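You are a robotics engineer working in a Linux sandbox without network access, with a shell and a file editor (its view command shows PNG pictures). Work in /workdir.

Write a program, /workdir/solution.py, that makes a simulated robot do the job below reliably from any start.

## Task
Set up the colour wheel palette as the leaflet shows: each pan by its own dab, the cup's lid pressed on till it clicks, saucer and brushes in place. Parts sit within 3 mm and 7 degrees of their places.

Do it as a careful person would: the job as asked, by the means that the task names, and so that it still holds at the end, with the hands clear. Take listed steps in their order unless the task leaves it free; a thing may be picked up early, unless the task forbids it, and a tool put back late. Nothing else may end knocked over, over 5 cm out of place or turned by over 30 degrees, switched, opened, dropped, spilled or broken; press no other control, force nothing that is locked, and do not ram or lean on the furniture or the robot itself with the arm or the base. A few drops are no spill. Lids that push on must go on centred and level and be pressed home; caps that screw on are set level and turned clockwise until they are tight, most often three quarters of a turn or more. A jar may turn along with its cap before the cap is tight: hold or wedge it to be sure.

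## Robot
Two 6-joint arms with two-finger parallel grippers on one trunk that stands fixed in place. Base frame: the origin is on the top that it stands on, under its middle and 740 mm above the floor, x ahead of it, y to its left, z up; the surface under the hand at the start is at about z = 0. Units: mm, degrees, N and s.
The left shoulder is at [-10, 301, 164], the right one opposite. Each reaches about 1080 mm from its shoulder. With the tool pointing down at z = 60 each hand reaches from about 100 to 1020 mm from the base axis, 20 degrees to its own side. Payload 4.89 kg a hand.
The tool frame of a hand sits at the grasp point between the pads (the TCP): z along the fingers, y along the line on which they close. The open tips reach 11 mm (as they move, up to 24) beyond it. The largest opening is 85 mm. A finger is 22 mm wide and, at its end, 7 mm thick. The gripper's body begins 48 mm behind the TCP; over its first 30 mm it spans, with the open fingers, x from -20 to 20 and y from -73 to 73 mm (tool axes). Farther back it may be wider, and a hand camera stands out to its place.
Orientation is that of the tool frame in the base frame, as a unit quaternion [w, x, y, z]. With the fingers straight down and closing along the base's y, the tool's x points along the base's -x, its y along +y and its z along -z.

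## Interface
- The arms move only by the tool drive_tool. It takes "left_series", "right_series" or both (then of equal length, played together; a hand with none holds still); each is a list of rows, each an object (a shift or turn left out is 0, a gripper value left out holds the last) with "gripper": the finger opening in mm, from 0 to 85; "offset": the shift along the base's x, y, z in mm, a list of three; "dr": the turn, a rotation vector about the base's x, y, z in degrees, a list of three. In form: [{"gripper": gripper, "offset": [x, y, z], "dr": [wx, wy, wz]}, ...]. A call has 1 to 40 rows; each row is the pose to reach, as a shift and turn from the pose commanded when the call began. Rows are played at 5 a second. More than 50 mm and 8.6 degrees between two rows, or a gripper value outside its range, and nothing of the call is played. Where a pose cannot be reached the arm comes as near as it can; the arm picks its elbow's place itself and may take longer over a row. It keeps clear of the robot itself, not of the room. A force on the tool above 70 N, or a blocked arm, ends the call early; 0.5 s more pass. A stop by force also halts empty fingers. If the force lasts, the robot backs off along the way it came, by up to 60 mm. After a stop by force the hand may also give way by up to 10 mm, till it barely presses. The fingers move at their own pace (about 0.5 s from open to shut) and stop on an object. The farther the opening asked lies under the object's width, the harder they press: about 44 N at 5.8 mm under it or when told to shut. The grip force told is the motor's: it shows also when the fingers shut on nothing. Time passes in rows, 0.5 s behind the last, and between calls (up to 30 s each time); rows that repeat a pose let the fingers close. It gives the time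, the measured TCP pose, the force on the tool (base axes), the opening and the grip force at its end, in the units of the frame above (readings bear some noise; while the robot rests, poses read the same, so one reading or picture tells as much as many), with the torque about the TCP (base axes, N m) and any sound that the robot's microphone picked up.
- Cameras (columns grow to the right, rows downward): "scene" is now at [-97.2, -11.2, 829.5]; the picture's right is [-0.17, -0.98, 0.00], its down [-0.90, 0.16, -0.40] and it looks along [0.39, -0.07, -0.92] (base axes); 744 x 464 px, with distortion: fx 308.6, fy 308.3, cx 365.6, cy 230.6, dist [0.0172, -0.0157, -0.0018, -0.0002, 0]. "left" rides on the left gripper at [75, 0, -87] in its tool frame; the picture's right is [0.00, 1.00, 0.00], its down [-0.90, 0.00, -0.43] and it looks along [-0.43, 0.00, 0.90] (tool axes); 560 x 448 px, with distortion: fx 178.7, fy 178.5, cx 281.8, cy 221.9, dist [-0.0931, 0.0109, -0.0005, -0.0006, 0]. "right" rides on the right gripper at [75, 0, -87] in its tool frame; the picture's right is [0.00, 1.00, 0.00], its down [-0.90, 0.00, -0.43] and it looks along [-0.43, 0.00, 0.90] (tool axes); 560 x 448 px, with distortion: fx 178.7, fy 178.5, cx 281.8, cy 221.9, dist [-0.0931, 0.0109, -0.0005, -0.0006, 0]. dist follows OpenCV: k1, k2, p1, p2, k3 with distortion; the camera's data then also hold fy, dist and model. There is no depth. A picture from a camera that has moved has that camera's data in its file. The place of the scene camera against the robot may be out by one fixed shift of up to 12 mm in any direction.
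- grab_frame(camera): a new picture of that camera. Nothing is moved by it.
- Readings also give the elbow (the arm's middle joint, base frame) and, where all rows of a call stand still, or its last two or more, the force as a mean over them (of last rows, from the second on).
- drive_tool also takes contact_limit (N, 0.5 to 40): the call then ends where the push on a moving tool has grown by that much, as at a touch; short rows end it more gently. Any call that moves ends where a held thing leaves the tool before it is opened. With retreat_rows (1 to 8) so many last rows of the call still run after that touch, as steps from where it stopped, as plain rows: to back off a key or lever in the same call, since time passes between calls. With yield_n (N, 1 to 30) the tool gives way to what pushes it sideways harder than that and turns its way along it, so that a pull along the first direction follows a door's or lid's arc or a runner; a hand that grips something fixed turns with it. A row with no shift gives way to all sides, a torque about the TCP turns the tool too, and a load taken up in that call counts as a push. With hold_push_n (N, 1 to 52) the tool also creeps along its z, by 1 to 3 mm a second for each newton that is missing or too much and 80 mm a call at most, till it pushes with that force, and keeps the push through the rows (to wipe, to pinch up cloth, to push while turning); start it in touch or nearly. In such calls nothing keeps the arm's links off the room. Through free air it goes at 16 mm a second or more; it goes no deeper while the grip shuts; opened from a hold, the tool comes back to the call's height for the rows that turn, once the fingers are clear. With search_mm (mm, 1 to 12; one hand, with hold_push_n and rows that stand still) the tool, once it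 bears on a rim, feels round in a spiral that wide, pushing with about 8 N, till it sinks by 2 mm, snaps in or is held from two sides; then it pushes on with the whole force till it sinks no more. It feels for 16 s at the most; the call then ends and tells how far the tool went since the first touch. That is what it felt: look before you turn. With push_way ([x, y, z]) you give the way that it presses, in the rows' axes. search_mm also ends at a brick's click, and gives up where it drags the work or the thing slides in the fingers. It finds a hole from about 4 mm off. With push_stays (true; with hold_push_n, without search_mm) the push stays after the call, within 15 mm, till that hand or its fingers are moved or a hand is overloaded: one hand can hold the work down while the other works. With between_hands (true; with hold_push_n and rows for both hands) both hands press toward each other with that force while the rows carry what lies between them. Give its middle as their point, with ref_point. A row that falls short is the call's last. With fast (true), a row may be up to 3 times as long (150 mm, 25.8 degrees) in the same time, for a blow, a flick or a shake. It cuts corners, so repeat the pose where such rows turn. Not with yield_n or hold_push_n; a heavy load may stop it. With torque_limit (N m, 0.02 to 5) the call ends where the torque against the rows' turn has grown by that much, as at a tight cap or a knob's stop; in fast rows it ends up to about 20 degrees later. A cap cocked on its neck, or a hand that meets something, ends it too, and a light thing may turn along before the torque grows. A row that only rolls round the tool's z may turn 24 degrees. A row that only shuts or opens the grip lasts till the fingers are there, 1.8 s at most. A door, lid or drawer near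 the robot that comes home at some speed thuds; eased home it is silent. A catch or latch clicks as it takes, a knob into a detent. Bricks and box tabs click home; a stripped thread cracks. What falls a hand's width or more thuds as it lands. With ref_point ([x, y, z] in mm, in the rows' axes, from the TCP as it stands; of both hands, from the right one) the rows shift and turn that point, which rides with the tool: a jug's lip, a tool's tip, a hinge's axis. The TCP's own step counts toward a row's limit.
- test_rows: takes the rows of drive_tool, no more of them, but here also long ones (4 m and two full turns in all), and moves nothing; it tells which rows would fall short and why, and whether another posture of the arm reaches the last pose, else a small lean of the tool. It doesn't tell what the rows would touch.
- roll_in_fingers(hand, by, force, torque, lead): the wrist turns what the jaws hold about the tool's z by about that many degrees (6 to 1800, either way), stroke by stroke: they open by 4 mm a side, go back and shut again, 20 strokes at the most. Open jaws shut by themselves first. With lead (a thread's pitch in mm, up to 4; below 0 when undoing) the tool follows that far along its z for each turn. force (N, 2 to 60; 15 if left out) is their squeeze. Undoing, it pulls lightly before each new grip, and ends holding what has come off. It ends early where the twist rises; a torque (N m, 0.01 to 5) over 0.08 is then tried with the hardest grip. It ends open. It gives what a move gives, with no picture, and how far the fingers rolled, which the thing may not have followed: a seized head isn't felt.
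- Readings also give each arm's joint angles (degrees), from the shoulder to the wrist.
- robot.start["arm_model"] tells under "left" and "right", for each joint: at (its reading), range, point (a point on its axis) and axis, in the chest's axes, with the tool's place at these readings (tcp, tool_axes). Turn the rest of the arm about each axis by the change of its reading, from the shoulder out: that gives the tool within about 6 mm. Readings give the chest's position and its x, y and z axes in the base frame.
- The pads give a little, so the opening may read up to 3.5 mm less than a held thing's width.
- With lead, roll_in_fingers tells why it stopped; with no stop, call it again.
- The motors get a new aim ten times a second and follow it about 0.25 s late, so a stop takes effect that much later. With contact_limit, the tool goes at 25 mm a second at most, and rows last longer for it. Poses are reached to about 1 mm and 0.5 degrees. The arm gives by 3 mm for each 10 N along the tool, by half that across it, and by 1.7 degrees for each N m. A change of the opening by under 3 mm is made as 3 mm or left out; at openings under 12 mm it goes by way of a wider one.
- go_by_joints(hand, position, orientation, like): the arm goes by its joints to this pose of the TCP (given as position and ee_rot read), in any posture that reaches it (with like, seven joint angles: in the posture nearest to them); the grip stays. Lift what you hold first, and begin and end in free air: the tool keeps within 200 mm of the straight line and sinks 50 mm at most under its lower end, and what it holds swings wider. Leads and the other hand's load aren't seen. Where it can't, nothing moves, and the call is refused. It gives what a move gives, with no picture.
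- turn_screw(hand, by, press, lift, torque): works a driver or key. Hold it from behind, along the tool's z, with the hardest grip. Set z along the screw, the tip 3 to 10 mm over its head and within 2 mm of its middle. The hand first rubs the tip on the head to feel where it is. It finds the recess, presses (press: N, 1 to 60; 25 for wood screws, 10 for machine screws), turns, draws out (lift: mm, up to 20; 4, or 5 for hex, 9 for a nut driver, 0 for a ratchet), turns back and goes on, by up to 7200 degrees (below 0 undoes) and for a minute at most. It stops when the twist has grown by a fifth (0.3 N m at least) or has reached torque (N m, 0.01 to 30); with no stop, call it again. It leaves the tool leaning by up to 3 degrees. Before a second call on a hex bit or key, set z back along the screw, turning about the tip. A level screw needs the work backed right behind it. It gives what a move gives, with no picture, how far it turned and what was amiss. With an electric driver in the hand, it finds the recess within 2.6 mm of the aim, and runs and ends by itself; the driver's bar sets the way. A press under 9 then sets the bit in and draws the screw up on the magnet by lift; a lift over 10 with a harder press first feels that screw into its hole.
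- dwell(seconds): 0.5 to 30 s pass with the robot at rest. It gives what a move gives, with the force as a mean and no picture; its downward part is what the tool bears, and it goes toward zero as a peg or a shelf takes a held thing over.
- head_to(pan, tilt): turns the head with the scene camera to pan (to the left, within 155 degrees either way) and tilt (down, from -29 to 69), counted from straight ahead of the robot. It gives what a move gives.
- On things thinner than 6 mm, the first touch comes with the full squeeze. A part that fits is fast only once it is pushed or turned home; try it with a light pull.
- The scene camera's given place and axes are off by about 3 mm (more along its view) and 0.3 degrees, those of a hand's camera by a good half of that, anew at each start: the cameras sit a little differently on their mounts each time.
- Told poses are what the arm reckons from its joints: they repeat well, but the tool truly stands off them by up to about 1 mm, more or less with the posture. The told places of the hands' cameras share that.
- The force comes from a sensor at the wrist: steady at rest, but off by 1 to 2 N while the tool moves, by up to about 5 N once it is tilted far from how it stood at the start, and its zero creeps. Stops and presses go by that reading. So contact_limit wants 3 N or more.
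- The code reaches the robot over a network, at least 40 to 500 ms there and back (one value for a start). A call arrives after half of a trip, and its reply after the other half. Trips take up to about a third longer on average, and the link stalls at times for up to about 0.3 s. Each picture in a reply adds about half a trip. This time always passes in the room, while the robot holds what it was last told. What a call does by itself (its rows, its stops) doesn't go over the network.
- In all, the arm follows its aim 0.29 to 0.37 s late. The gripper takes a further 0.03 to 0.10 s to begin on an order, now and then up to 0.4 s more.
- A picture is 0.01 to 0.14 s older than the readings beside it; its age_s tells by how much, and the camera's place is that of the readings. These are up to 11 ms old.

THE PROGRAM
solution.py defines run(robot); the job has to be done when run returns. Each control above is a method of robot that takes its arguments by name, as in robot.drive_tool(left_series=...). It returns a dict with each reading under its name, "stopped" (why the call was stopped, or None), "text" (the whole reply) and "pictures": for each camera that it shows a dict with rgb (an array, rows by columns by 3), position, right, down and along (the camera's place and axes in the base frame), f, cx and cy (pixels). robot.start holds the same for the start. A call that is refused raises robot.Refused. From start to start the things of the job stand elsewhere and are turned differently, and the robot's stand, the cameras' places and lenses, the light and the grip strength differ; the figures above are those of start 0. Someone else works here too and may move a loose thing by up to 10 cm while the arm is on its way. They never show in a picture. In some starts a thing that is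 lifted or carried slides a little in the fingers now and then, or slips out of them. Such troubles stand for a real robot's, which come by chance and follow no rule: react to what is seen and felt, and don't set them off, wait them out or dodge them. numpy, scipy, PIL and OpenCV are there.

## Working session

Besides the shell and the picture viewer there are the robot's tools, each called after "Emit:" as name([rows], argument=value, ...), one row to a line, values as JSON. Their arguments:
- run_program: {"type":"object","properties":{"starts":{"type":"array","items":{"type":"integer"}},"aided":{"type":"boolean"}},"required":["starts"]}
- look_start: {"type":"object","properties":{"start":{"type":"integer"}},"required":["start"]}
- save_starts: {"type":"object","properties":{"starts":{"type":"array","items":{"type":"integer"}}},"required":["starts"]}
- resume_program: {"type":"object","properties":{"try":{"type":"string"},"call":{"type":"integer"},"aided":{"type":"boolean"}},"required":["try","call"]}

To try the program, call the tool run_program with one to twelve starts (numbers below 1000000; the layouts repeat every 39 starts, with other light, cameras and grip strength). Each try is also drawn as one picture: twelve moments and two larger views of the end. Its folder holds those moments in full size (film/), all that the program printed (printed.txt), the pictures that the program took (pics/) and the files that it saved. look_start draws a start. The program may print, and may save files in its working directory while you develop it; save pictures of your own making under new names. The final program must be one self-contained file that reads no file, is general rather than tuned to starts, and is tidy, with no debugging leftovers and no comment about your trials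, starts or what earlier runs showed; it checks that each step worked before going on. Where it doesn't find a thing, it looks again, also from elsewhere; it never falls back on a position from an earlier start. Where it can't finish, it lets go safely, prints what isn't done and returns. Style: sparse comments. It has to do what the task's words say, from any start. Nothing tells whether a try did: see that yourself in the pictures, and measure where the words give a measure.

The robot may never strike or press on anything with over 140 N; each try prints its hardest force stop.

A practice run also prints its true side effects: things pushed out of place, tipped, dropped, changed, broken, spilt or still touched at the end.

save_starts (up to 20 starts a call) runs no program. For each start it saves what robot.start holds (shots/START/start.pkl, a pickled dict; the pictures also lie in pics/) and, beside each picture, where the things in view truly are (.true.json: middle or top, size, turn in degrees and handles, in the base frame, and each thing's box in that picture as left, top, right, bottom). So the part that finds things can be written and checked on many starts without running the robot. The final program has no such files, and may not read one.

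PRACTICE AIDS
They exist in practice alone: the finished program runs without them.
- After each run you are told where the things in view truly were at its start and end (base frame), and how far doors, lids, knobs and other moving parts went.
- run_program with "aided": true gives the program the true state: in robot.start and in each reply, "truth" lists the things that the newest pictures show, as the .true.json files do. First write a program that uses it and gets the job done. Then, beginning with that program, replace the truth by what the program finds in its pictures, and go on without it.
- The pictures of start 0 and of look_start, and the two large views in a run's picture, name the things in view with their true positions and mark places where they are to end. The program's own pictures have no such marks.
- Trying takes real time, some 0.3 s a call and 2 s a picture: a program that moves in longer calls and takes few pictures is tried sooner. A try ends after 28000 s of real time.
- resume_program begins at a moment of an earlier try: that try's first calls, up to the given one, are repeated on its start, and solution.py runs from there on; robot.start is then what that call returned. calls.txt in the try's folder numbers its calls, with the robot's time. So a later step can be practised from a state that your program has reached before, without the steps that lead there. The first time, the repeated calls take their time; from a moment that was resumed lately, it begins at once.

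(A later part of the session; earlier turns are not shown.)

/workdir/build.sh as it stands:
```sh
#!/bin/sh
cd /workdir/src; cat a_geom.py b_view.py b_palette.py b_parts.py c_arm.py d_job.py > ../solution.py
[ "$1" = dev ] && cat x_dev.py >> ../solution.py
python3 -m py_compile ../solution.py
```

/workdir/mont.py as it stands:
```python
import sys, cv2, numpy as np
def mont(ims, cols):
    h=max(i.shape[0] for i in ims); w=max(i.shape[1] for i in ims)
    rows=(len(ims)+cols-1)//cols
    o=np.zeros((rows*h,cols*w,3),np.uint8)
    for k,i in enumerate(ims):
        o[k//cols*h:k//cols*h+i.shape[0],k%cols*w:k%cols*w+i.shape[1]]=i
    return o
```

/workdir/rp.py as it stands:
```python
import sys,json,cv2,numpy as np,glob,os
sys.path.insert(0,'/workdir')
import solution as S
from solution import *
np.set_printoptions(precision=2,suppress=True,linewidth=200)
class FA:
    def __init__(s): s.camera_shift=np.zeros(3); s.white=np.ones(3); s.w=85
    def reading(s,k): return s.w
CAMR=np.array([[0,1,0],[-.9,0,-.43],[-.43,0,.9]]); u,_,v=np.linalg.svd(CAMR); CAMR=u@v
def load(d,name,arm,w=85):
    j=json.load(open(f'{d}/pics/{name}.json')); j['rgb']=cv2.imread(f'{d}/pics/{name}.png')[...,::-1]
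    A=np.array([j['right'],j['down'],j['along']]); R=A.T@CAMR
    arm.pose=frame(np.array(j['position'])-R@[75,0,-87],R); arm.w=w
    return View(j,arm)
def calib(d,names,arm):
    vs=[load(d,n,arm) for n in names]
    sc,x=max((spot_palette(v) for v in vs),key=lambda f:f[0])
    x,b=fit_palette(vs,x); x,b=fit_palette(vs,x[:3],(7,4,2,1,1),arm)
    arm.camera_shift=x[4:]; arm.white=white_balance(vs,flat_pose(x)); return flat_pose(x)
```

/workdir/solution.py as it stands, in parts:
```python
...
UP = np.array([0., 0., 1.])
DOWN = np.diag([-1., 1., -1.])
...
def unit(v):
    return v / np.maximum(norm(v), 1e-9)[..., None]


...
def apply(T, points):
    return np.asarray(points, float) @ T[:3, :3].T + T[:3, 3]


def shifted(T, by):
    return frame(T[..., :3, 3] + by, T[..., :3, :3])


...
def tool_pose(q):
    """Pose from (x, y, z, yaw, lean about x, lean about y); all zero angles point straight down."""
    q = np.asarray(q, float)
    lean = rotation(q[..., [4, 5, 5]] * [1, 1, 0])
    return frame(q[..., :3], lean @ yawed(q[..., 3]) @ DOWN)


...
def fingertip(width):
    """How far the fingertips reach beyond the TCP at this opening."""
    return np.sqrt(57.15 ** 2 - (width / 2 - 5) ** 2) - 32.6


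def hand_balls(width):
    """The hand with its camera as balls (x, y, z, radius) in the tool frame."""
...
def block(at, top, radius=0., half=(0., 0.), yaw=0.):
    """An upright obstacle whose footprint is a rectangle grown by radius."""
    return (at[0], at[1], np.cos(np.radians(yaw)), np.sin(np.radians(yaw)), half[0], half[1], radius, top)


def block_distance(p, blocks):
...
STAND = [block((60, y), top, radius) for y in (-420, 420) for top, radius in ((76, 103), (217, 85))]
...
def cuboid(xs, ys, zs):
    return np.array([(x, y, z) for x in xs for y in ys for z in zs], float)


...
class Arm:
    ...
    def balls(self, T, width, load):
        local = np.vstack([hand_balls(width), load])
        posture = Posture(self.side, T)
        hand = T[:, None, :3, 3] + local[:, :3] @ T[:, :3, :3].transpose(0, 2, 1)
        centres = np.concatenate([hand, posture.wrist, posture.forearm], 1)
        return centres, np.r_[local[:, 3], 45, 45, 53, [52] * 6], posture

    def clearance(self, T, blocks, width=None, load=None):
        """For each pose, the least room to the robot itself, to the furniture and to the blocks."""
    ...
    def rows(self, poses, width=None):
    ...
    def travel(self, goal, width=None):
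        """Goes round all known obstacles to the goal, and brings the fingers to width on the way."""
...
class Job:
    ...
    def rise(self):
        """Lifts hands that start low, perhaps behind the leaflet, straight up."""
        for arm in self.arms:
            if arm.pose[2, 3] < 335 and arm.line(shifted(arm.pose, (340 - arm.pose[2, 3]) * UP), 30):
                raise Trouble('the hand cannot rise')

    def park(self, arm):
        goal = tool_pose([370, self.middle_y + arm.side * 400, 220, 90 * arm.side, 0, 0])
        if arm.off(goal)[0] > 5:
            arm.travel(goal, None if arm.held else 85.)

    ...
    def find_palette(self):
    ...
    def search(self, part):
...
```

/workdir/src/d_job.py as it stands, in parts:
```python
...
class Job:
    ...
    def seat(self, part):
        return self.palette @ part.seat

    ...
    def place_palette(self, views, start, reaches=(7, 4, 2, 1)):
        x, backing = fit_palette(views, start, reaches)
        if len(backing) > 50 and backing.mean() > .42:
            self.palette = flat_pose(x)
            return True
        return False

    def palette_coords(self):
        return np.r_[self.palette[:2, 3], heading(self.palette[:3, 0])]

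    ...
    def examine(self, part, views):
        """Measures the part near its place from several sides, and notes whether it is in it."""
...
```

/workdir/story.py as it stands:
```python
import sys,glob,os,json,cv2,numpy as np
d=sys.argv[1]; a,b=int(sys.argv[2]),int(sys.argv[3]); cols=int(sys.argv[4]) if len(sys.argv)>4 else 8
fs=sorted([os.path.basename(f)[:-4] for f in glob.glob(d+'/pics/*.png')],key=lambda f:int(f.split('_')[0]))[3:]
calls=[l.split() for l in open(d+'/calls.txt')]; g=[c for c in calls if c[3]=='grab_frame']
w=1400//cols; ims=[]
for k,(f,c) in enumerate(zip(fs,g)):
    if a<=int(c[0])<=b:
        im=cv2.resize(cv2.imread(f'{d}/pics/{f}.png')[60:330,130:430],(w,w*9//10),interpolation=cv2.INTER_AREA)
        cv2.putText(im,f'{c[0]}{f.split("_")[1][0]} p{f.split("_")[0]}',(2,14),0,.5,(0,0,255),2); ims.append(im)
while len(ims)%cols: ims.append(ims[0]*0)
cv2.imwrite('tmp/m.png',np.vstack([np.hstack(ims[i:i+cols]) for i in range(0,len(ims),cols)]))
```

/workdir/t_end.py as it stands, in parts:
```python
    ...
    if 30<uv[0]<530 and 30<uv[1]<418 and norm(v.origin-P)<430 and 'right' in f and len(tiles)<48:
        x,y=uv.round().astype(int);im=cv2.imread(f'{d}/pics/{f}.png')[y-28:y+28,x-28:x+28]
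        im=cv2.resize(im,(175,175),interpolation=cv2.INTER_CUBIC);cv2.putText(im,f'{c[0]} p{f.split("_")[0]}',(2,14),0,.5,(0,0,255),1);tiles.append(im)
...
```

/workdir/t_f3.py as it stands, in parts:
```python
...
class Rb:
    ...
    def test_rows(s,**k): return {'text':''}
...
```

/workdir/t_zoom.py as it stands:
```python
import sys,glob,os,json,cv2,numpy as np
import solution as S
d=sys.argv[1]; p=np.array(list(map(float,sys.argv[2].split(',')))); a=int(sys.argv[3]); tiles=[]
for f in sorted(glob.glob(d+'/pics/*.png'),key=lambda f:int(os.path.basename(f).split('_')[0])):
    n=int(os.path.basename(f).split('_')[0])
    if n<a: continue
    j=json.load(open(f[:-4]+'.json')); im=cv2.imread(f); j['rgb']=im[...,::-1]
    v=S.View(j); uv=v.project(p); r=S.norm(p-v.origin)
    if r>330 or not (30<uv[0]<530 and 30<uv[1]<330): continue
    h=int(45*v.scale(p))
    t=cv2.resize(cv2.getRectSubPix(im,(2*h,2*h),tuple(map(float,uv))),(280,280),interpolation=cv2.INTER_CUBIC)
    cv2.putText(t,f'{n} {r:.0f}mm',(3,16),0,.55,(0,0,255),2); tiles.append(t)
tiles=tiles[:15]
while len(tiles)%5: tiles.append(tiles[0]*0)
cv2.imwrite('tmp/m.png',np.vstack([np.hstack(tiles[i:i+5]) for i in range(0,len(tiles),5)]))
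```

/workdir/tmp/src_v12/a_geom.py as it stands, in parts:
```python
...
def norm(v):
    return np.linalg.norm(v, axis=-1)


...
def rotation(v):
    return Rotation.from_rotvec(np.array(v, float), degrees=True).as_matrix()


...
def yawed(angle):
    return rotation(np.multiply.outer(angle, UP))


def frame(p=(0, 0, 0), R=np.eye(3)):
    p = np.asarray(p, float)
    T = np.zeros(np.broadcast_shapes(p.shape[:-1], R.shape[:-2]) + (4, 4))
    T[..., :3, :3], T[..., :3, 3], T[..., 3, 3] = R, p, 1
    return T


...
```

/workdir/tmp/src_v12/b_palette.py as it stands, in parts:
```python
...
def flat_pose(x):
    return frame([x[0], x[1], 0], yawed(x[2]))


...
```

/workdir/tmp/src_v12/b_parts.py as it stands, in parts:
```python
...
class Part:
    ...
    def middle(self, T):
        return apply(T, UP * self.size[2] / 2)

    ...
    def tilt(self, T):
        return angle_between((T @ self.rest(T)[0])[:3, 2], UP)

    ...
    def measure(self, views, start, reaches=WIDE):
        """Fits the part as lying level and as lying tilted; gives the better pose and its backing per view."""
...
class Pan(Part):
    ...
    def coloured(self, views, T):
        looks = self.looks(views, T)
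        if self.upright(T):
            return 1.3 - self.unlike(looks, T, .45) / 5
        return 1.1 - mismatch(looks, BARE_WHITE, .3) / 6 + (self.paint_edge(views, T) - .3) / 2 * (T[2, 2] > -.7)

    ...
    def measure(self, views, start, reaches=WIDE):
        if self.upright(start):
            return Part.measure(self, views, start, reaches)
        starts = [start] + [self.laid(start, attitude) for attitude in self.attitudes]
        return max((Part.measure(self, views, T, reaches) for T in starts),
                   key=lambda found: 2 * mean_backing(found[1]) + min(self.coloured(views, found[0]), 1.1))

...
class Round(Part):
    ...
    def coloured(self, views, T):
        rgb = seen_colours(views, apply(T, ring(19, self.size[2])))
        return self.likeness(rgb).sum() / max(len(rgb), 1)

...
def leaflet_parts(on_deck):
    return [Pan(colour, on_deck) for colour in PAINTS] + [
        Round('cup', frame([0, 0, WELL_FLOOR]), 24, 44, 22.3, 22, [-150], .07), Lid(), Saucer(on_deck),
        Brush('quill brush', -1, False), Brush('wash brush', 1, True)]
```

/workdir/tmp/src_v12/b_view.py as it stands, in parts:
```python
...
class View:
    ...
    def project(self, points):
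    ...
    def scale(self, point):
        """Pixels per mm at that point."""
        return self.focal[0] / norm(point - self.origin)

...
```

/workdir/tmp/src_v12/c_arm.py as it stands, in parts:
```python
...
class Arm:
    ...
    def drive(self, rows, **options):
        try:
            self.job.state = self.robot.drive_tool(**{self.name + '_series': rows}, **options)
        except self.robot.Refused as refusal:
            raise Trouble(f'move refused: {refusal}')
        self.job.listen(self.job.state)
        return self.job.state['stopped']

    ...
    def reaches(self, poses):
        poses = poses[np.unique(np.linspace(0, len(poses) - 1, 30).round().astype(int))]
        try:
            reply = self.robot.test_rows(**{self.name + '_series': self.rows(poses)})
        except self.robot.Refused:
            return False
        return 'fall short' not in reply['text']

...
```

```bash
cd /workdir && python3 t_zoom.py runs/072_start46833 328,-151,50 560; cp tmp/m.png tmp/m1.png; sed -n 790,850p solution.py; sed -n 1434,1490p solution.py
```

```text
            before, after = norm(shades(inner) - shades(rim)), norm(shades(outer) - shades(rim))
            return (before - after) / (1 + (after / .2) ** 2)

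        return rate if (inside.min(1) > rim.min()).sum() > 10 else whitening


class Lid(Round):
    level_bonus, squeeze, depth, pushes, play = .05, 6, 8, (4, 8, 16), 4

    def __init__(self):
        hues = (54, 66)  # the second when overexposed
        super().__init__('lid', frame([0, 0, WELL_FLOOR + 36]), 26.5, 12, 26.8, 2.5, hues, .15)
        self.solid = np.vstack([ring(26.8, z, 40) for z in (0, 12)])

    def slope(self, views, T):
        def rate(inner, outer):
            red, green, blue = np.moveaxis(inner - outer, -1, 0)
            return np.maximum(((red + green) / 2 - blue) / 70, -blue / 100)

        return rate


class Brush(Part):
    size = (12, 12, 140)
    solid = cuboid([0], [0], (22, 92))
    balls = np.c_[cuboid([0], [0], np.linspace(7, 133, 10)), np.full(10, 7.5)]
    radius, lows, squeeze, depth = 6, [73.5], 8, SOCKET_TOP - WELL_FLOOR
    least_slant, roll_axis, play = 22, 1, 4

    def __init__(self, name, side, red):
        super().__init__(name, frame([123.6, 33.1 * side, WELL_FLOOR]))
        self.red = red

    def awkward(self, T):
        return abs(angle_between(T[:3, 2], UP) - 90) / 3

    def hidden(self, T):
        """How much of the foot is inside a holder."""
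        return 22 * (self.upright(T) and T[2, 3] < 20)

    def holder(self):
        return [block(self.pose[:3, 3], 29, 12)] if self.upright(self.pose) else []

    def blocks(self):
        return super().blocks() + self.holder()

    def handle(self, rgb):
        """Grows with a colour's likeness to this brush's handle."""
        return tint(rgb) @ np.float32([3, -3]) if self.red else -np.log(rgb.max(-1) + 15)

    def slope(self, views, T):
        return lambda inner, outer: self.handle(inner) - self.handle(outer)

    def contour(self, view, T):
        """The flanks of the handle and the fronts of its ends."""
        front = unit(apply(inverse(T), view.origin) * [1, 1, 0])
        side, foot = np.cross(UP, front), self.hidden(T)
        pairs = [(5.4 * s * side + z * UP, s * side) for s in (-1, 1) for z in np.linspace(foot + 12, 86, 14)]
        pairs += [(5 * front * (z > 0) + s * side + z * UP, way * UP)
                  for z, way in ((foot, -1), (92, 1)) for s in (-1.5, 0, 1.5)]
        points, outward = np.array(pairs).transpose(1, 0, 2)
    # ------------------------------------------------------------ choosing a grip

    def seat_poses(self, arm, part, grip, width):
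        """The tool poses that put the held part in its place, as (room, pose)."""
        poses = self.seat(part) @ frame(R=yawed(np.array(part.seat_turns, float))) @ grip
        blocks = self.blocks(part, deck=False)
        room = np.min([arm.clearance(T, blocks, width + 5, np.zeros((0, 4)))
                       for T in (poses, shifted(poses, (part.depth + 25) * UP))], 0)
        return list(zip(room, poses))

    def options(self, arm, part, level, direct):
        """The best few (grip, width, opening) for that arm; direct ones can also set the part in its place."""
        cost, grips, widths, openings, exact = part.grips(level)
        tools, blocks = part.pose @ grips, self.blocks(part, deck=False)
        room, lowest = np.zeros((2, len(tools)))
        for opening in np.unique(openings):
            k = openings == opening
            room[k] = np.min([arm.clearance(back(tools[k], d), blocks, opening) for d in (0, part.above)], 0)
            tips = cuboid((-11, 11), (-opening / 2 - 3, opening / 2 + 3), [fingertip(widths[k][0] - 2)])
            lowest[k] = (tools[k, 2, :3] @ tips.T).min(1) + tools[k, 2, 3]
        floor = PALETTE_TOP if self.on_deck(part.pose[:3, 3]) else 0 if part.tilt(part.pose) < 5 else MAT - 1
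        turn = norm(rotvec(tools[:, :3, :3] @ arm.pose[:3, :3].T))
        cost = cost + np.maximum(7 - room, 0) / 1.5 + turn / 70 + 1.2 * (lowest < MAT + .5)
        for grip in part.tried_grips:
            cost += 2.5 * ((abs(grips[:, :3, 1] @ grip[:3, 1]) > .99) & (norm((grips - grip)[:, :3, 3]) < 4))
        possible = (room > (1.5 if level else 3.5)) & (lowest > floor + .5) & (exact | (not direct))
        found = []
        for k in [k for k in np.argsort(cost) if possible[k]][:150]:
            seat_room = max(r for r, _ in self.seat_poses(arm, part, grips[k], widths[k])) if direct else 7
            if seat_room > 1.5:
                found.append((cost[k] + max(7 - seat_room, 0) / 1.5, k))
                if len(found) == 8:
                    break
        return [(grips[k], widths[k], openings[k]) for _, k in sorted(found)[:3]]

    def grip_choices(self, part):
        """Yields (arm, grip, width, opening, direct), the most promising first."""
        near, far = self.arms_for(part)
        for arm, level, direct in ((near, 0, True), (near, 1, True), (near, 2, False), (near, 1, False),
                                   (far, 0, True), (far, 1, True), (near, 3, False), (far, 2, False)):
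            self.park(arm.other)
            for option in self.options(arm, part, level, direct):
                yield (arm, *option, direct)
        part.lost = True
        raise NoWay('no grip can be reached')

    def reach_for(self, part):
        """Brings an open hand to just above the part."""
        for arm, grip, width, opening, direct in self.grip_choices(part):
            goal = part.pose @ grip
            try:
                arm.travel(back(goal, part.above), opening)
            except NoWay:
                continue
            if arm.reaches(np.array([back(goal, d) for d in np.linspace(part.above, 0, 4)])):
                return arm, grip, width, direct
```

View /workdir/tmp/m1.png

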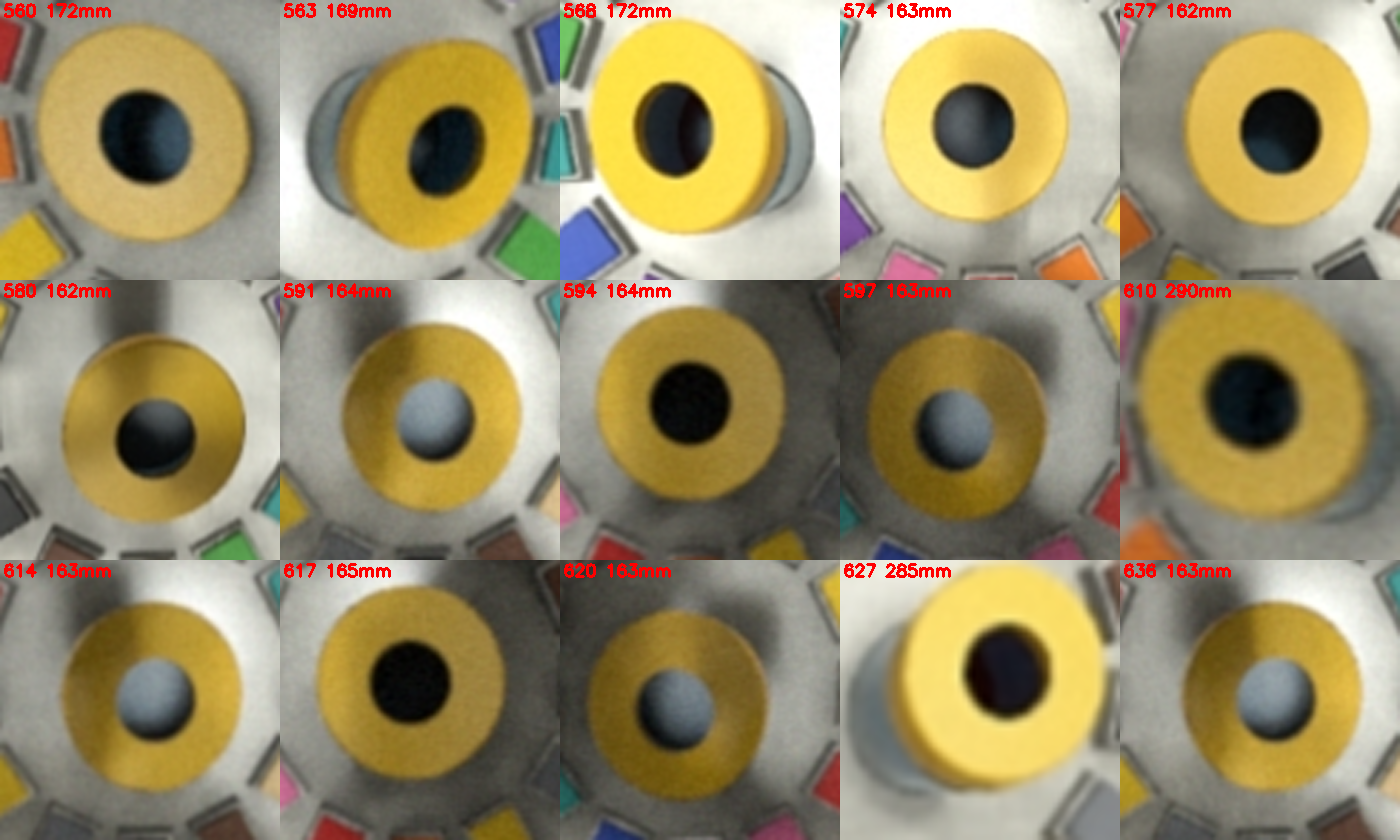

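```bash
cd /workdir && python3 story.py runs/072_start46833 455 520 7; sed -n 462,515p runs/072_start46833/calls.txt | sed 's/ s / /;s/drive_tool/D/;s/test_rows/t/;s/grab_frame/G/' | tr '\n' ';'; cat > t_l1.py <<'E'
from rp import *
import warnings; warnings.simplefilter('ignore')
d='runs/072_start46833'
fs=sorted([os.path.basename(f)[:-4] for f in glob.glob(d+'/pics/*.png')],key=lambda f:int(f.split('_')[0]))[3:]
def tool(f):
    j=json.load(open(f'{d}/pics/{f}.json'));R=np.array([j['right'],j['down'],j['along']]).T@CAMR;return frame(np.array(j['position'])-R@[75,0,-87],R)
A={}
for h in ('left','right'):
    A[h]=FA(); pal=calib(d,[f for f in fs if h in f and abs(tool(f)[2,3]-125)<2][:3],A[h])
j=Job.__new__(Job); j.parts=leaflet_parts(j.on_deck); j.palette=pal; j.cup,j.lid=j.parts[12:14]
if __name__=='__main__':
  for f in fs:
    if 505<int(f.split('_')[0])<582: T=tool(f);print(f,T[:3,3],T[:3,2])
E
python3 t_l1.py
```

```text
462 595.4 D;463 595.4 t;464 595.5 G;465 596.4 D;466 598.4 D;467 599.8 D;468 601.0 D;469 601.1 t;470 604.6 D;471 604.6 t;472 604.7 G;473 605.8 D;474 608.5 D;475 610.3 D;476 612.6 D;477 612.6 G;478 612.7 t;479 615.4 D;480 615.4 G;481 615.8 t;482 619.2 D;483 619.3 G;484 619.6 t;485 621.7 D;486 621.7 t;487 621.8 G;488 622.1 t;489 623.7 D;490 623.7 t;491 623.8 G;492 624.8 D;493 626.2 D;494 627.5 D;495 628.7 D;496 628.8 t;497 632.2 D;498 632.3 t;499 632.3 G;500 633.4 D;501 634.3 D;502 636.1 D;503 638.3 D;504 639.5 D;505 641.3 D;506 643.8 D;507 645.0 D;508 647.4 D;509 648.2 D;510 649.5 D;511 649.5 G;512 649.6 t;513 651.5 D;514 651.5 G;515 651.7 t;508_left [321.94 183.96  85.31] [-0. -0. -1.]
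516_left [ 326.12 -151.05   80.13] [ 0.  0. -1.]
522_left [ 324.72 -151.28   93.71] [ 0. -0. -1.]
525_left [408.29 -93.98 118.56] [ 0. -0. -1.]
528_left [454.98 318.7   78.11] [-0.  0. -1.]
532_left [388.26 282.17  49.5 ] [ 0.08  0.46 -0.88]
536_left [385.81 284.85  51.8 ] [ 0.21  0.43 -0.88]
544_left [ 325.32 -156.85  103.1 ] [-0.01  0.59 -0.81]
557_left [ 324.76 -151.13  100.54] [-0.01 -0.   -1.  ]
560_left [309.52 -52.02 122.96] [ 0.   -0.01 -1.  ]
563_left [382.67 -69.58 122.43] [-0.01  0.   -1.  ]
568_right [ 384.42 -226.63  126.3 ] [ 0.   -0.01 -1.  ]
571_right [ 375.   -398.47  219.57] [-0. -0. -1.]
574_right [ 357.36 -201.25  124.53] [ 0.    0.01 -1.  ]
577_right [ 379.04 -119.74  124.35] [ 0.01  0.   -1.  ]
580_right [297.1  -98.7  124.63] [ 0. -0. -1.]
```

View /workdir/tmp/m.png

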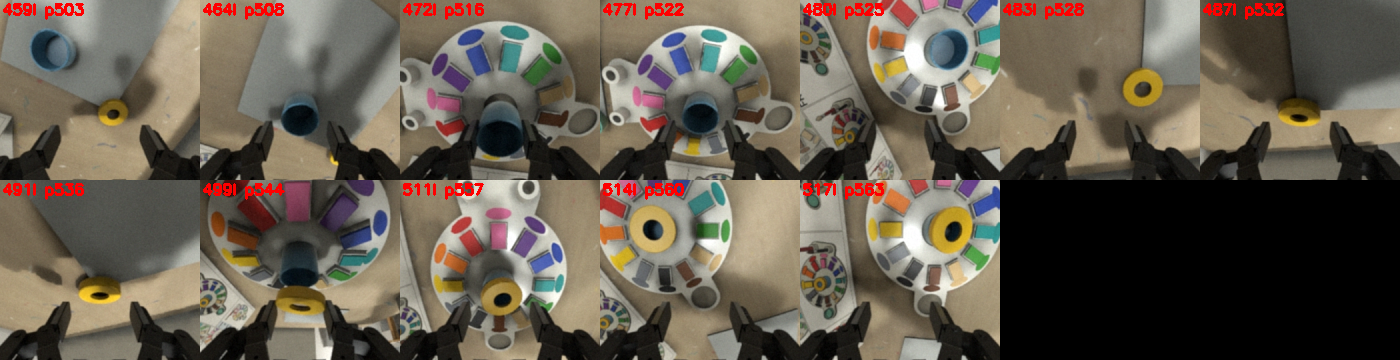

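```bash
cd /workdir && cat > t_l2.py <<'E'
from t_l1 import *
L,R=A['left'],A['right'];p=j.lid
W=[load(d,n+'_left',L,65) for n in ('557','560','563')]
j.palette=flat_pose([325,-150,-88]);print(j.place_palette(W,j.palette_coords()),j.palette_coords(),L.camera_shift,R.camera_shift);seat=j.seat(p)
def sh(t,T,b,V): print(t,p.middle(T)-p.middle(seat),T[:3,2],round(p.tilt(T)),b,[round(p.coloured([v],T),2) for v in V])
for n in (2,3):
    T,b=p.measure(W[:n],seat);sh(f'exam{n}',T,b,W[:n]);j.examine(p,W[:n]);print(p.done,p.lost)
v=load(d,'568_right',R,85)
T,b=p.measure(W+[v],p.pose);sh('obs',T,b,W+[v])
T,b=p.measure([v],p.pose);sh('obs1',T,b,[v])
V=[load(d,n+'_right',R,85) for n in ('568','574','577','580')]
T,b=p.measure(V,seat);sh('right',T,b,V)
j.place_palette(V,j.palette_coords());print(j.palette_coords());seat=j.seat(p)
T,b=p.measure(V,seat);sh('right',T,b,V)
V2=[load(d,n+'_left',L,85) for n in ('591','594','597')]
j.place_palette(V2,j.palette_coords());print(j.palette_coords());seat=j.seat(p)
T,b=p.measure(V2,seat);sh('left',T,b,V2)
for name,U in (('W',W),('V',V),('all',W+V+V2)):
  for a in range(0,360,60):
    st=seat@frame([0,0,6],rotation(12*yawed(a)[:,0]));T,b=p.measure(U,st);sh(f'{name} {a}',T,b,[])
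E
python3 t_l2.py
```

```text
True [ 326.73 -151.14  -88.18] [ 1.16  1.81 -3.29] [-0.07 -1.41 -1.57]
exam2 [-4.22  1.69  4.97] [-0.21  0.13  0.97] 14 [0.82 0.84] [np.float64(0.9), np.float64(0.64)]
False False
exam3 [-4.17  1.66  4.77] [-0.23  0.12  0.96] 15 [0.79 0.82 0.78] [np.float64(0.9), np.float64(0.64), np.float64(1.0)]
False False
obs [-4.09  1.62  4.66] [-0.24  0.14  0.96] 16 [0.74 0.83 0.81 0.31] [np.float64(0.9), np.float64(0.64), np.float64(1.0), np.float64(1.0)]
obs1 [-2.56  1.69  4.68] [-0.23  0.13  0.97] 15 [0.88] [np.float64(1.0)]
right [-2.58  1.88  4.9 ] [-0.23  0.11  0.97] 15 [0.8  0.88 0.88 0.81] [np.float64(1.0), np.float64(0.99), np.float64(0.97), np.float64(0.97)]
[ 328.15 -150.53  -88.19]
right [-3.99  1.27  4.87] [-0.23  0.11  0.97] 15 [0.8  0.88 0.88 0.82] [np.float64(1.0), np.float64(0.99), np.float64(0.97), np.float64(0.97)]
[ 326.86 -151.07  -88.2 ]
left [-3.73  1.49  3.61] [-0.15  0.07  0.99] 10 [0.8  0.76 0.79] [np.float64(1.0), np.float64(0.99), np.float64(0.99)]
W 0 [-4.29  1.59  4.87] [-0.23  0.12  0.96] 15 [0.8  0.82 0.77] []
W 60 [-4.27  1.59  4.86] [-0.23  0.12  0.96] 15 [0.79 0.83 0.79] []
W 120 [-4.29  1.59  4.85] [-0.24  0.12  0.96] 15 [0.79 0.83 0.78] []
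W 180 [-4.29  1.56  4.85] [-0.23  0.13  0.96] 15 [0.79 0.82 0.79] []
W 240 [-4.28  1.54  4.86] [-0.23  0.13  0.96] 15 [0.8  0.82 0.79] []
W 300 [-4.3   1.56  4.86] [-0.24  0.13  0.96] 16 [0.79 0.82 0.79] []
V 0 [-2.71  1.84  4.95] [-0.23  0.11  0.97] 15 [0.82 0.88 0.88 0.82] []
V 60 [-2.68  1.79  4.89] [-0.22  0.11  0.97] 14 [0.78 0.89 0.88 0.8 ] []
V 120 [-2.66  1.8   4.84] [-0.22  0.11  0.97] 14 [0.77 0.87 0.89 0.82] []
V 180 [-2.61  1.76  4.6 ] [-0.21  0.1   0.97] 14 [0.74 0.89 0.87 0.79] []
V 240 [-2.71  1.82  4.91] [-0.24  0.11  0.97] 15 [0.79 0.87 0.88 0.8 ] []
V 300 [-2.71  1.81  4.87] [-0.23  0.11  0.97] 15 [0.8  0.88 0.87 0.79] []
all 0 [-3.71  1.67  4.65] [-0.24  0.15  0.96] 17 [0.56 0.76 0.68 0.51 0.47 0.53 0.52 0.69 0.77 0.73] []
all 60 [-3.43  1.6   4.4 ] [-0.17  0.13  0.98] 12 [0.54 0.59 0.6  0.56 0.6  0.58 0.54 0.61 0.82 0.75] []
all 120 [-3.4   1.62  4.43] [-0.16  0.13  0.98] 12 [0.54 0.59 0.59 0.56 0.61 0.6  0.54 0.62 0.82 0.73] []
all 180 [-3.3   1.59  4.31] [-0.13  0.12  0.98] 10 [0.52 0.56 0.54 0.57 0.68 0.63 0.57 0.58 0.79 0.73] []
all 240 [-3.43  1.61  4.5 ] [-0.17  0.13  0.98] 12 [0.53 0.59 0.61 0.55 0.61 0.59 0.55 0.61 0.81 0.74] []
all 300 [-3.46  1.61  4.42] [-0.17  0.13  0.98] 13 [0.53 0.62 0.58 0.55 0.58 0.57 0.51 0.62 0.82 0.75] []
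```

```bash
cd /workdir && cat > t_b1.py <<'E'
import sys,glob,os,json,cv2,numpy as np
from rp import *
d='runs/072_start46829';p=np.array([170,-433,12.]);tiles=[]
fs=sorted([os.path.basename(f)[:-4] for f in glob.glob(d+'/pics/*.png')],key=lambda f:int(f.split('_')[0]))[3:]
calls=[l.split() for l in open(d+'/calls.txt')]; g=[c for c in calls if c[3]=='grab_frame']
a=FA()
for f,c in zip(fs,g):
    if int(c[0])<440: continue
    v=load(d,f,a);uv=v.project(p);r=norm(p-v.origin)
    if r>260 or not (30<uv[0]<530 and 30<uv[1]<330): continue
    h=int(70*v.scale(p));im=cv2.imread(f'{d}/pics/{f}.png')
    t=cv2.resize(cv2.getRectSubPix(im,(2*h,2*h),tuple(map(float,uv))),(280,280),interpolation=cv2.INTER_CUBIC)
    t=(255*(t/255.)**.7).astype(np.uint8)
    cv2.putText(t,f'c{c[0]} {f}',(3,16),0,.55,(0,0,255),2); tiles.append(t);print(c[0],f,v.tool[:3,3],v.tool[:3,2],v.tool[:3,1])
tiles=tiles[:20]
while len(tiles)%5: tiles.append(tiles[0]*0)
cv2.imwrite('tmp/m.png',np.vstack([np.hstack(tiles[i:i+5]) for i in range(0,len(tiles),5)]))
E
python3 t_b1.py
```

```text
484 531_right [ 282.46 -440.11  134.99] [ 0.  0. -1.] [0.63 0.77 0.  ]
489 536_right [ 205.97 -446.76   58.47] [-0.5   0.19 -0.84] [-0.03  0.97  0.24]
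514 562_right [ 276.11 -449.78   85.21] [ 0.  0. -1.] [-0.46  0.89  0.  ]
521 570_right [ 198.59 -438.89   53.04] [-0.57  0.1  -0.82] [ 0.16  0.99 -0.  ]
720 775_right [ 205.3  -435.11   44.1 ] [-0.81  0.   -0.58] [0. 1. 0.]
```

View /workdir/tmp/m.png

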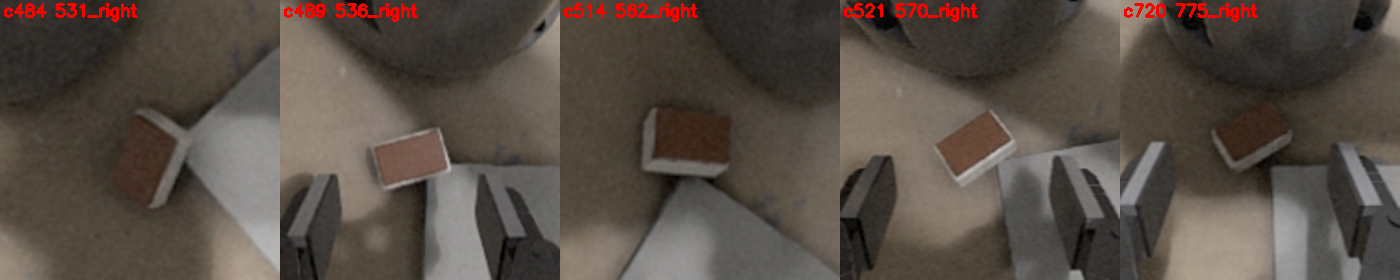

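```bash
cd /workdir && cat > src/x_probe.py <<'E'


def run(robot):
    job=Job(robot);job.find_palette();job.rise();job.surveys=1
    L,R=job.arms;job.park(L)
    arm=R;first=True
    for width in (50,30):
      for yaw,lx,ly in ((0,0,20),(0,0,35),(0,0,50),(0,0,65),(20,0,40),(-20,0,40),(35,0,45),(90,0,40),(180,0,30),(180,0,45)):
        def at(x,z=4):
            T=tool_pose([0,0,0,yaw,lx,ly]);tips=apply(T,cuboid((-11,11),(-width/2-7,width/2+7),[fingertip(width)]))
            return shifted(T,np.array([x,-428,z-tips[:,2].min()])-apply(T,UP*fingertip(width))*[1,1,0])
        try: arm.travel(at(230,60),width)
        except Trouble as e: print(yaw,ly,'no travel',e);continue
        xs=np.linspace(200,124,39);P=np.array([at(x) for x in xs])
        t=robot.test_rows(right_series=arm.rows(P,width))['text']
        if first: print(t[:700]);first=False
        room=arm.clearance(P,[block((900,0),1,1)],width)
        p,r,_=arm.balls(P,width,arm.load);st=(block_distance(p,STAND)-2-r).min(1)
        m=re.search(r'rows? (\d+)',t[t.find('fall short')-60:]) if 'fall short' in t else None
        print(f'w{width} yaw{yaw} lean{ly} model stand {xs[np.argmax(st<1.5)]:.0f} all {xs[np.argmax(room<1.)]:.0f} |',t[:170].replace('\n',' '))
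E
./build.sh && cat src/x_probe.py >> solution.py
```

```text
(no output)
```

Emit:
run_program(starts=[46829], aided=true)

```text
start 46829: the program ran to its end; ended at 74 s after 67 calls; force stops 0; side effects: wheel quill is still touched; picture: runs/073_start46829/film.png
truly, at the start (base frame, mm): colour wheel palette middle [300.0, -27.0, 18.0], turned -95.0 degrees; blue paint pan middle [229.0, 393.0, 12.0], turned 3.0 degrees; orange paint pan middle [199.0, 294.0, 14.0], turned -79.0 degrees; black paint pan middle [217.0, 212.0, 14.0], turned 12.0 degrees; green paint pan middle [269.0, 319.0, 14.0], turned -170.0 degrees; pink paint pan middle [279.0, 253.0, 14.0], turned 51.0 degrees; grey paint pan middle [281.0, 190.0, 14.0], turned 62.0 degrees; red paint pan middle [179.0, -231.0, 13.0], turned -155.0 degrees; teal paint pan middle [171.0, -337.0, 11.0], turned -93.0 degrees; brown paint pan middle [181.0, -435.0, 12.0], turned -72.0 degrees; yellow paint pan middle [302.0, -250.0, 14.0], turned 71.0 degrees; purple paint pan middle [324.0, -308.0, 14.0], turned 75.0 degrees; beige paint pan middle [251.0, -437.0, 12.0], turned 115.0 degrees; wash brush middle [362.0, -332.0, 76.0], turned -90.0 degrees; quill brush middle [362.0, -394.0, 76.0], turned -90.0 degrees; water cup middle [366.0, 194.0, 28.0], turned 179.0 degrees
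truly, at the end (base frame, mm): colour wheel palette middle [300.0, -27.0, 18.0], turned -95.0 degrees; blue paint pan middle [229.0, 393.0, 12.0], turned 3.0 degrees; orange paint pan middle [199.0, 294.0, 14.0], turned -79.0 degrees; black paint pan middle [217.0, 212.0, 14.0], turned 12.0 degrees; green paint pan middle [269.0, 319.0, 14.0], turned -170.0 degrees; pink paint pan middle [279.0, 253.0, 14.0], turned 51.0 degrees; grey paint pan middle [281.0, 190.0, 14.0], turned 62.0 degrees; red paint pan middle [183.0, -236.0, 8.0], turned -165.0 degrees; teal paint pan middle [170.0, -337.0, 8.0], turned -91.0 degrees; brown paint pan middle [176.0, -445.0, 11.0], turned -85.0 degrees; yellow paint pan middle [331.0, -287.0, 14.0], turned 62.0 degrees; purple paint pan middle [344.0, -348.0, 14.0], turned 66.0 degrees; beige paint pan middle [251.0, -463.0, 12.0], turned 103.0 degrees; wash brush middle [379.0, -375.0, 76.0], turned -102.0 degrees; quill brush middle [370.0, -444.0, 76.0], turned -110.0 degrees; water cup middle [366.0, 194.0, 28.0], turned 179.0 degrees
 36, 37, 38, 39 (row 14: the arm would meet the ro
w50 yaw90 lean40 model stand 190 all 188 | right hand would fall short: row 9, 10, 11, 12, 13, 14, 15, 16, 17, 18, 19, 20, 21, 22, 23, 24, 25, 26, 27, 28, 29, 30, 31, 32, 33, 34, 35, 36, 37, 38, 39 (row 9: the arm
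w50 yaw180 lean30 model stand 172 all 172 | right hand would fall short: row 22, 23, 24, 25, 26, 27, 28, 29, 30, 31, 32, 33, 34, 35, 36, 37, 38, 39 (row 22: the arm would meet the robot's body; short by 3.0 mm and 
w50 yaw180 lean45 model stand 170 all 170 | right hand would fall short: row 28, 29, 30, 31, 32, 33, 34, 35, 36, 37, 38, 39 (row 28: the arm would meet the robot's body; short by 4.0 mm and 0.0 degrees; no clear po
w30 yaw0 lean20 model stand 200 all 200 | right hand would fall short: row 3, 4, 5, 6, 7, 8, 9, 10, 11, 12, 13, 14, 15, 16, 17, 18, 19, 20, 21, 22, 23, 24, 25, 26, 27, 28, 29, 30, 31, 32, 33, 34, 35, 36, 37, 38, 
w30 yaw0 lean35 model stand 174 all 172 | right hand would fall short: row 24, 25, 26, 27, 28, 29, 30, 31, 32, 33, 34, 35, 36, 37, 38, 39 (row 24: the arm would meet the robot's body; short by 4.0 mm and 0.0 degr
w30 yaw0 lean50 model stand 172 all 170 | right hand would fall short: row 26, 27, 28, 29, 30, 31, 32, 33, 34, 35, 36, 37, 38, 39 (row 26: the arm would meet the robot's body; short by 4.0 mm and 0.0 degrees; no 
0 65 no travel the hand fell short on its way
20 40 no travel the hand fell short on its way
w30 yaw-20 lean40 model stand 176 all 174 | right hand would fall short: row 19, 20, 21, 22, 23, 24, 25, 26, 27, 28, 29, 30, 31, 32, 33, 34, 35, 36, 37, 38, 39 (row 19: the arm would meet the robot's body; short by
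w30 yaw35 lean45 model stand 180 all 178 | right hand would fall short: row 15, 16, 17, 18, 19, 20, 21, 22, 23, 24, 25, 26, 27, 28, 29, 30, 31, 32, 33, 34, 35, 36, 37, 38, 39 (row 15: the arm would meet the robot'
w30 yaw90 lean40 model stand 182 all 182 | right hand would fall short: row 13, 14, 15, 16, 17, 18, 19, 20, 21, 22, 23, 24, 25, 26, 27, 28, 29, 30, 31, 32, 33, 34, 35, 36, 37, 38, 39 (row 13: the arm would meet th
w30 yaw180 lean30 model stand 174 all 174 | right hand would fall short: row 23, 24, 25, 26, 27, 28, 29, 30, 31, 32, 33, 34, 35, 36, 37, 38, 39 (row 23: the arm would meet the robot's body; short by 4.0 mm and 0.0 
w30 yaw180 lean45 model stand 172 all 172 | right hand would fall short: row 25, 26, 27, 28, 29, 30, 31, 32, 33, 34, 35, 36, 37, 38, 39 (row 25: the arm would meet the robot's body; short by 4.0 mm and 0.0 degrees;
```

```bash
cd /workdir && ./build.sh && md5sum solution.py
```

```text
8e09e600100d0ccc192c9afbde4af31c  solution.py
```

```bash
cd /workdir && cat > src/x_probe.py <<'E'


def run(robot):
    import pickle
    job=Job(robot);job.find_palette();job.rise();rng=np.random.default_rng(1);D=[]
    for arm in job.arms: job.park(arm)
    for arm in job.arms:
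      for width in (34,46,58,72):
        arm.travel(tool_pose([400,arm.side*430,260,0,0,30]),width)
        for _ in range(55 if arm.side<0 else 25):
            az=rng.uniform(-55,55);yaw=az+rng.choice([rng.uniform(-35,35),rng.uniform(-35,35),rng.uniform(-100,100)])
            lean=rng.uniform(10,66);z=rng.uniform(2,14)
            Rm=yawed(yaw)@rotation([rng.uniform(-24,24)*(rng.random()<.5),0,0])@rotation([0,lean,0])@DOWN
            T=frame(R=Rm);tips=apply(T,cuboid((-11,11),(-width/2-7,width/2+7),[fingertip(width)]))
            at=lambda r,dz=0:shifted(T,np.array([60,420*arm.side,z+dz-tips[:,2].min()])+r*yawed(az)[:,0]-apply(T,UP*fingertip(width))*[1,1,0])
            rs=np.linspace(170,62,37);P=np.array([at(300,120),at(220,20),at(190)]+[at(r) for r in rs])
            try: t=robot.test_rows(**{arm.name+'_series':arm.rows(P,width)})['text']
            except robot.Refused as e: t='refused '+str(e)
            D.append(dict(side=arm.side,width=width,P=P,text=t,az=az,yaw=yaw,lean=lean))
      job.park(arm)
    pickle.dump(D,open('probe.pkl','wb'))
E
./build.sh && cat src/x_probe.py >> solution.py; head -c 900 runs/073_start46829/printed.txt
```

```text
right hand would fall short: row 1, 2, 3, 4, 5, 6, 7, 8, 9, 10, 11, 12, 13, 14, 15, 16, 17, 18, 19, 20, 21, 22, 23, 24, 25, 26, 27, 28, 29, 30, 31, 32, 33, 34, 35, 36, 37, 38, 39 (row 1: the arm would meet the robot's body; short by 4.0 mm and 0.0 degrees; no clear posture reaches the last pose from here)
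w50 yaw0 lean20 model stand 200 all 200 | right hand would fall short: row 1, 2, 3, 4, 5, 6, 7, 8, 9, 10, 11, 12, 13, 14, 15, 16, 17, 18, 19, 20, 21, 22, 23, 24, 25, 26, 27, 28, 29, 30, 31, 32, 33, 34, 35, 36, 37
w50 yaw0 lean35 model stand 172 all 172 | right hand would fall short: row 24, 25, 26, 27, 28, 29, 30, 31, 32, 33, 34, 35, 36, 37, 38, 39 (row 24: the arm would meet the robot's body; short by 4.0 mm and 0.0 degr
w50 yaw0 lean50 model stand 170 all 170 | right hand would fall short: row 29, 30, 31, 32, 33, 34, 35, 36, 37, 38, 39 (row 29: the arm would meet the robot's body; sho
```

Emit:
run_program(starts=[46829], aided=true)

```text
start 46829: the program ran to its end; ended at 66 s after 348 calls; force stops 0; side effects: none; picture: runs/074_start46829/film.png
truly, at the start (base frame, mm): colour wheel palette middle [300.0, -27.0, 18.0], turned -95.0 degrees; blue paint pan middle [229.0, 393.0, 12.0], turned 3.0 degrees; orange paint pan middle [199.0, 294.0, 14.0], turned -79.0 degrees; black paint pan middle [217.0, 212.0, 14.0], turned 12.0 degrees; green paint pan middle [269.0, 319.0, 14.0], turned -170.0 degrees; pink paint pan middle [279.0, 253.0, 14.0], turned 51.0 degrees; grey paint pan middle [281.0, 190.0, 14.0], turned 62.0 degrees; red paint pan middle [179.0, -231.0, 13.0], turned -155.0 degrees; teal paint pan middle [171.0, -337.0, 11.0], turned -93.0 degrees; brown paint pan middle [181.0, -435.0, 12.0], turned -72.0 degrees; yellow paint pan middle [302.0, -250.0, 14.0], turned 71.0 degrees; purple paint pan middle [324.0, -308.0, 14.0], turned 75.0 degrees; beige paint pan middle [251.0, -437.0, 12.0], turned 115.0 degrees; wash brush middle [362.0, -332.0, 76.0], turned -90.0 degrees; quill brush middle [362.0,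 -394.0, 76.0], turned -90.0 degrees; water cup middle [366.0, 194.0, 28.0], turned 179.0 degrees
truly, at the end (base frame, mm): colour wheel palette middle [300.0, -27.0, 18.0], turned -95.0 degrees; blue paint pan middle [229.0, 393.0, 12.0], turned 3.0 degrees; orange paint pan middle [199.0, 294.0, 14.0], turned -79.0 degrees; black paint pan middle [217.0, 212.0, 14.0], turned 12.0 degrees; green paint pan middle [269.0, 319.0, 14.0], turned -170.0 degrees; pink paint pan middle [279.0, 253.0, 14.0], turned 51.0 degrees; grey paint pan middle [281.0, 190.0, 14.0], turned 62.0 degrees; red paint pan middle [179.0, -231.0, 13.0], turned -155.0 degrees; teal paint pan middle [171.0, -337.0, 11.0], turned -93.0 degrees; brown paint pan middle [181.0, -435.0, 12.0], turned -72.0 degrees; yellow paint pan middle [302.0, -250.0, 14.0], turned 71.0 degrees; purple paint pan middle [324.0, -308.0, 14.0], turned 75.0 degrees; beige paint pan middle [251.0, -437.0, 12.0], turned 115.0 degrees; wash brush middle [362.0, -332.0, 76.0], turned -90.0 degrees; quill brush middle [362.0, -394.0, 76.0], turned -90.0 degrees; water cup middle [366.0, 194.0, 28.0], turned 179.0 degrees
```

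```bash
cd /workdir && ./build.sh && md5sum solution.py; cat > t_pr.py <<'E'
from dev import *
import re,collections
D=pickle.load(open(sorted(glob.glob('runs/074_*/probe.pkl'))[-1],'rb'));E=[];C=collections.Counter()
for e in D:
    m=re.search(r'\(row (\d+): ([^;]*); short by ([\d.]+) mm and ([\d.]+)',e['text'])
    if not m: C[e['text'][:40]]+=1;continue
    k=int(m[1])-1;C[m[2],k>3]+=1
    if k>3 and 'body' in m[2]:
        u=unit(e['P'][k-1][:3,3]-e['P'][k][:3,3]);e['T']=shifted(e['P'][k],u*float(m[3]));e['short']=float(m[3]),float(m[4]);E.append(e)
if __name__=='__main__':
    print(C);print(np.percentile([e['short'] for e in E],[0,25,50,75,100],axis=0).T)
    G=collections.defaultdict(list)
    for e in E:
        B=hand_balls(e['width']);d=block_distance(apply(e['T'],B[:,:3]),STAND)-2-B[:,3];k=d.argmin()
        G[(k if k<11 else 11+(k-11)%9)].append(d[k])
    for k in sorted(G): print(k,hand_balls(46)[k],len(G[k]),np.percentile(G[k],[0,10,50,90,100]))
E
python3 t_pr.py
```

```text
8e09e600100d0ccc192c9afbde4af31c  solution.py
Counter({("the arm would meet the robot's body", True): 254, ("the arm would meet the robot's body", False): 66})
[[3. 4. 4. 5. 6.]
 [0. 0. 0. 0. 0.]]
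4 [  76.    0. -108.   26.] 41 [-3.91 -1.44  8.02 22.39 42.11]
11 [ -7.5  -26.5   18.14   4.2 ] 1 [-4.81 -4.81 -4.81 -4.81 -4.81]
15 [  7.5  -26.5   18.14   4.2 ] 201 [-29.62 -17.05  -8.42   7.76  41.13]
18 [  0.   -41.   -26.36  17.  ] 11 [-8.93 -8.93 -1.93 16.79 22.05]
```

```bash
cd /workdir && cat > t_pr2.py <<'E'
from t_pr import *
import matplotlib; matplotlib.use('Agg'); import matplotlib.pyplot as plt
f,ax=plt.subplots(2,3,figsize=(15,9));ax=ax.ravel();R=[]
for e in E:
    B=hand_balls(e['width']);p=apply(e['T'],B[:,:3]);d=block_distance(p,STAND)-2-B[:,3]
    fin=B[:,3]<5;k=np.where(fin,d,99).argmin();q=p[k]-[60,420*e['side'],0]
    R.append((q[0],q[1]*e['side'],q[2],d[fin].min(),d[~fin].min(),e['lean'],e['yaw']-e['az'],e['side'],e['width'],e['az']*e['side']))
R=np.array(R)
s=ax[0].scatter(R[:,0],R[:,1],c=R[:,5]);ax[0].axis('equal');plt.colorbar(s)
ax[1].scatter(R[:,9],R[:,3],c=R[:,5]);ax[1].set_title('az')
ax[2].scatter(R[:,5],R[:,3],c=abs(R[:,6]));ax[2].set_title('lean')
ax[3].scatter(R[:,6],R[:,3],c=R[:,5]);ax[3].set_title('rel yaw')
ax[4].scatter(R[:,2],R[:,3],c=R[:,5]);ax[4].set_title('z')
ax[5].scatter(R[:,4],R[:,3],c=R[:,5]);ax[5].set_title('others')
plt.tight_layout();plt.savefig('tmp/m.png',dpi=80)
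E
python3 t_pr2.py
```

```text
Traceback (most recent call last):
  File "/workdir/t_pr2.py", line 2, in <module>
    import matplotlib; matplotlib.use('Agg'); import matplotlib.pyplot as plt
    ^^^^^^^^^^^^^^^^^
ModuleNotFoundError: No module named 'matplotlib'
```

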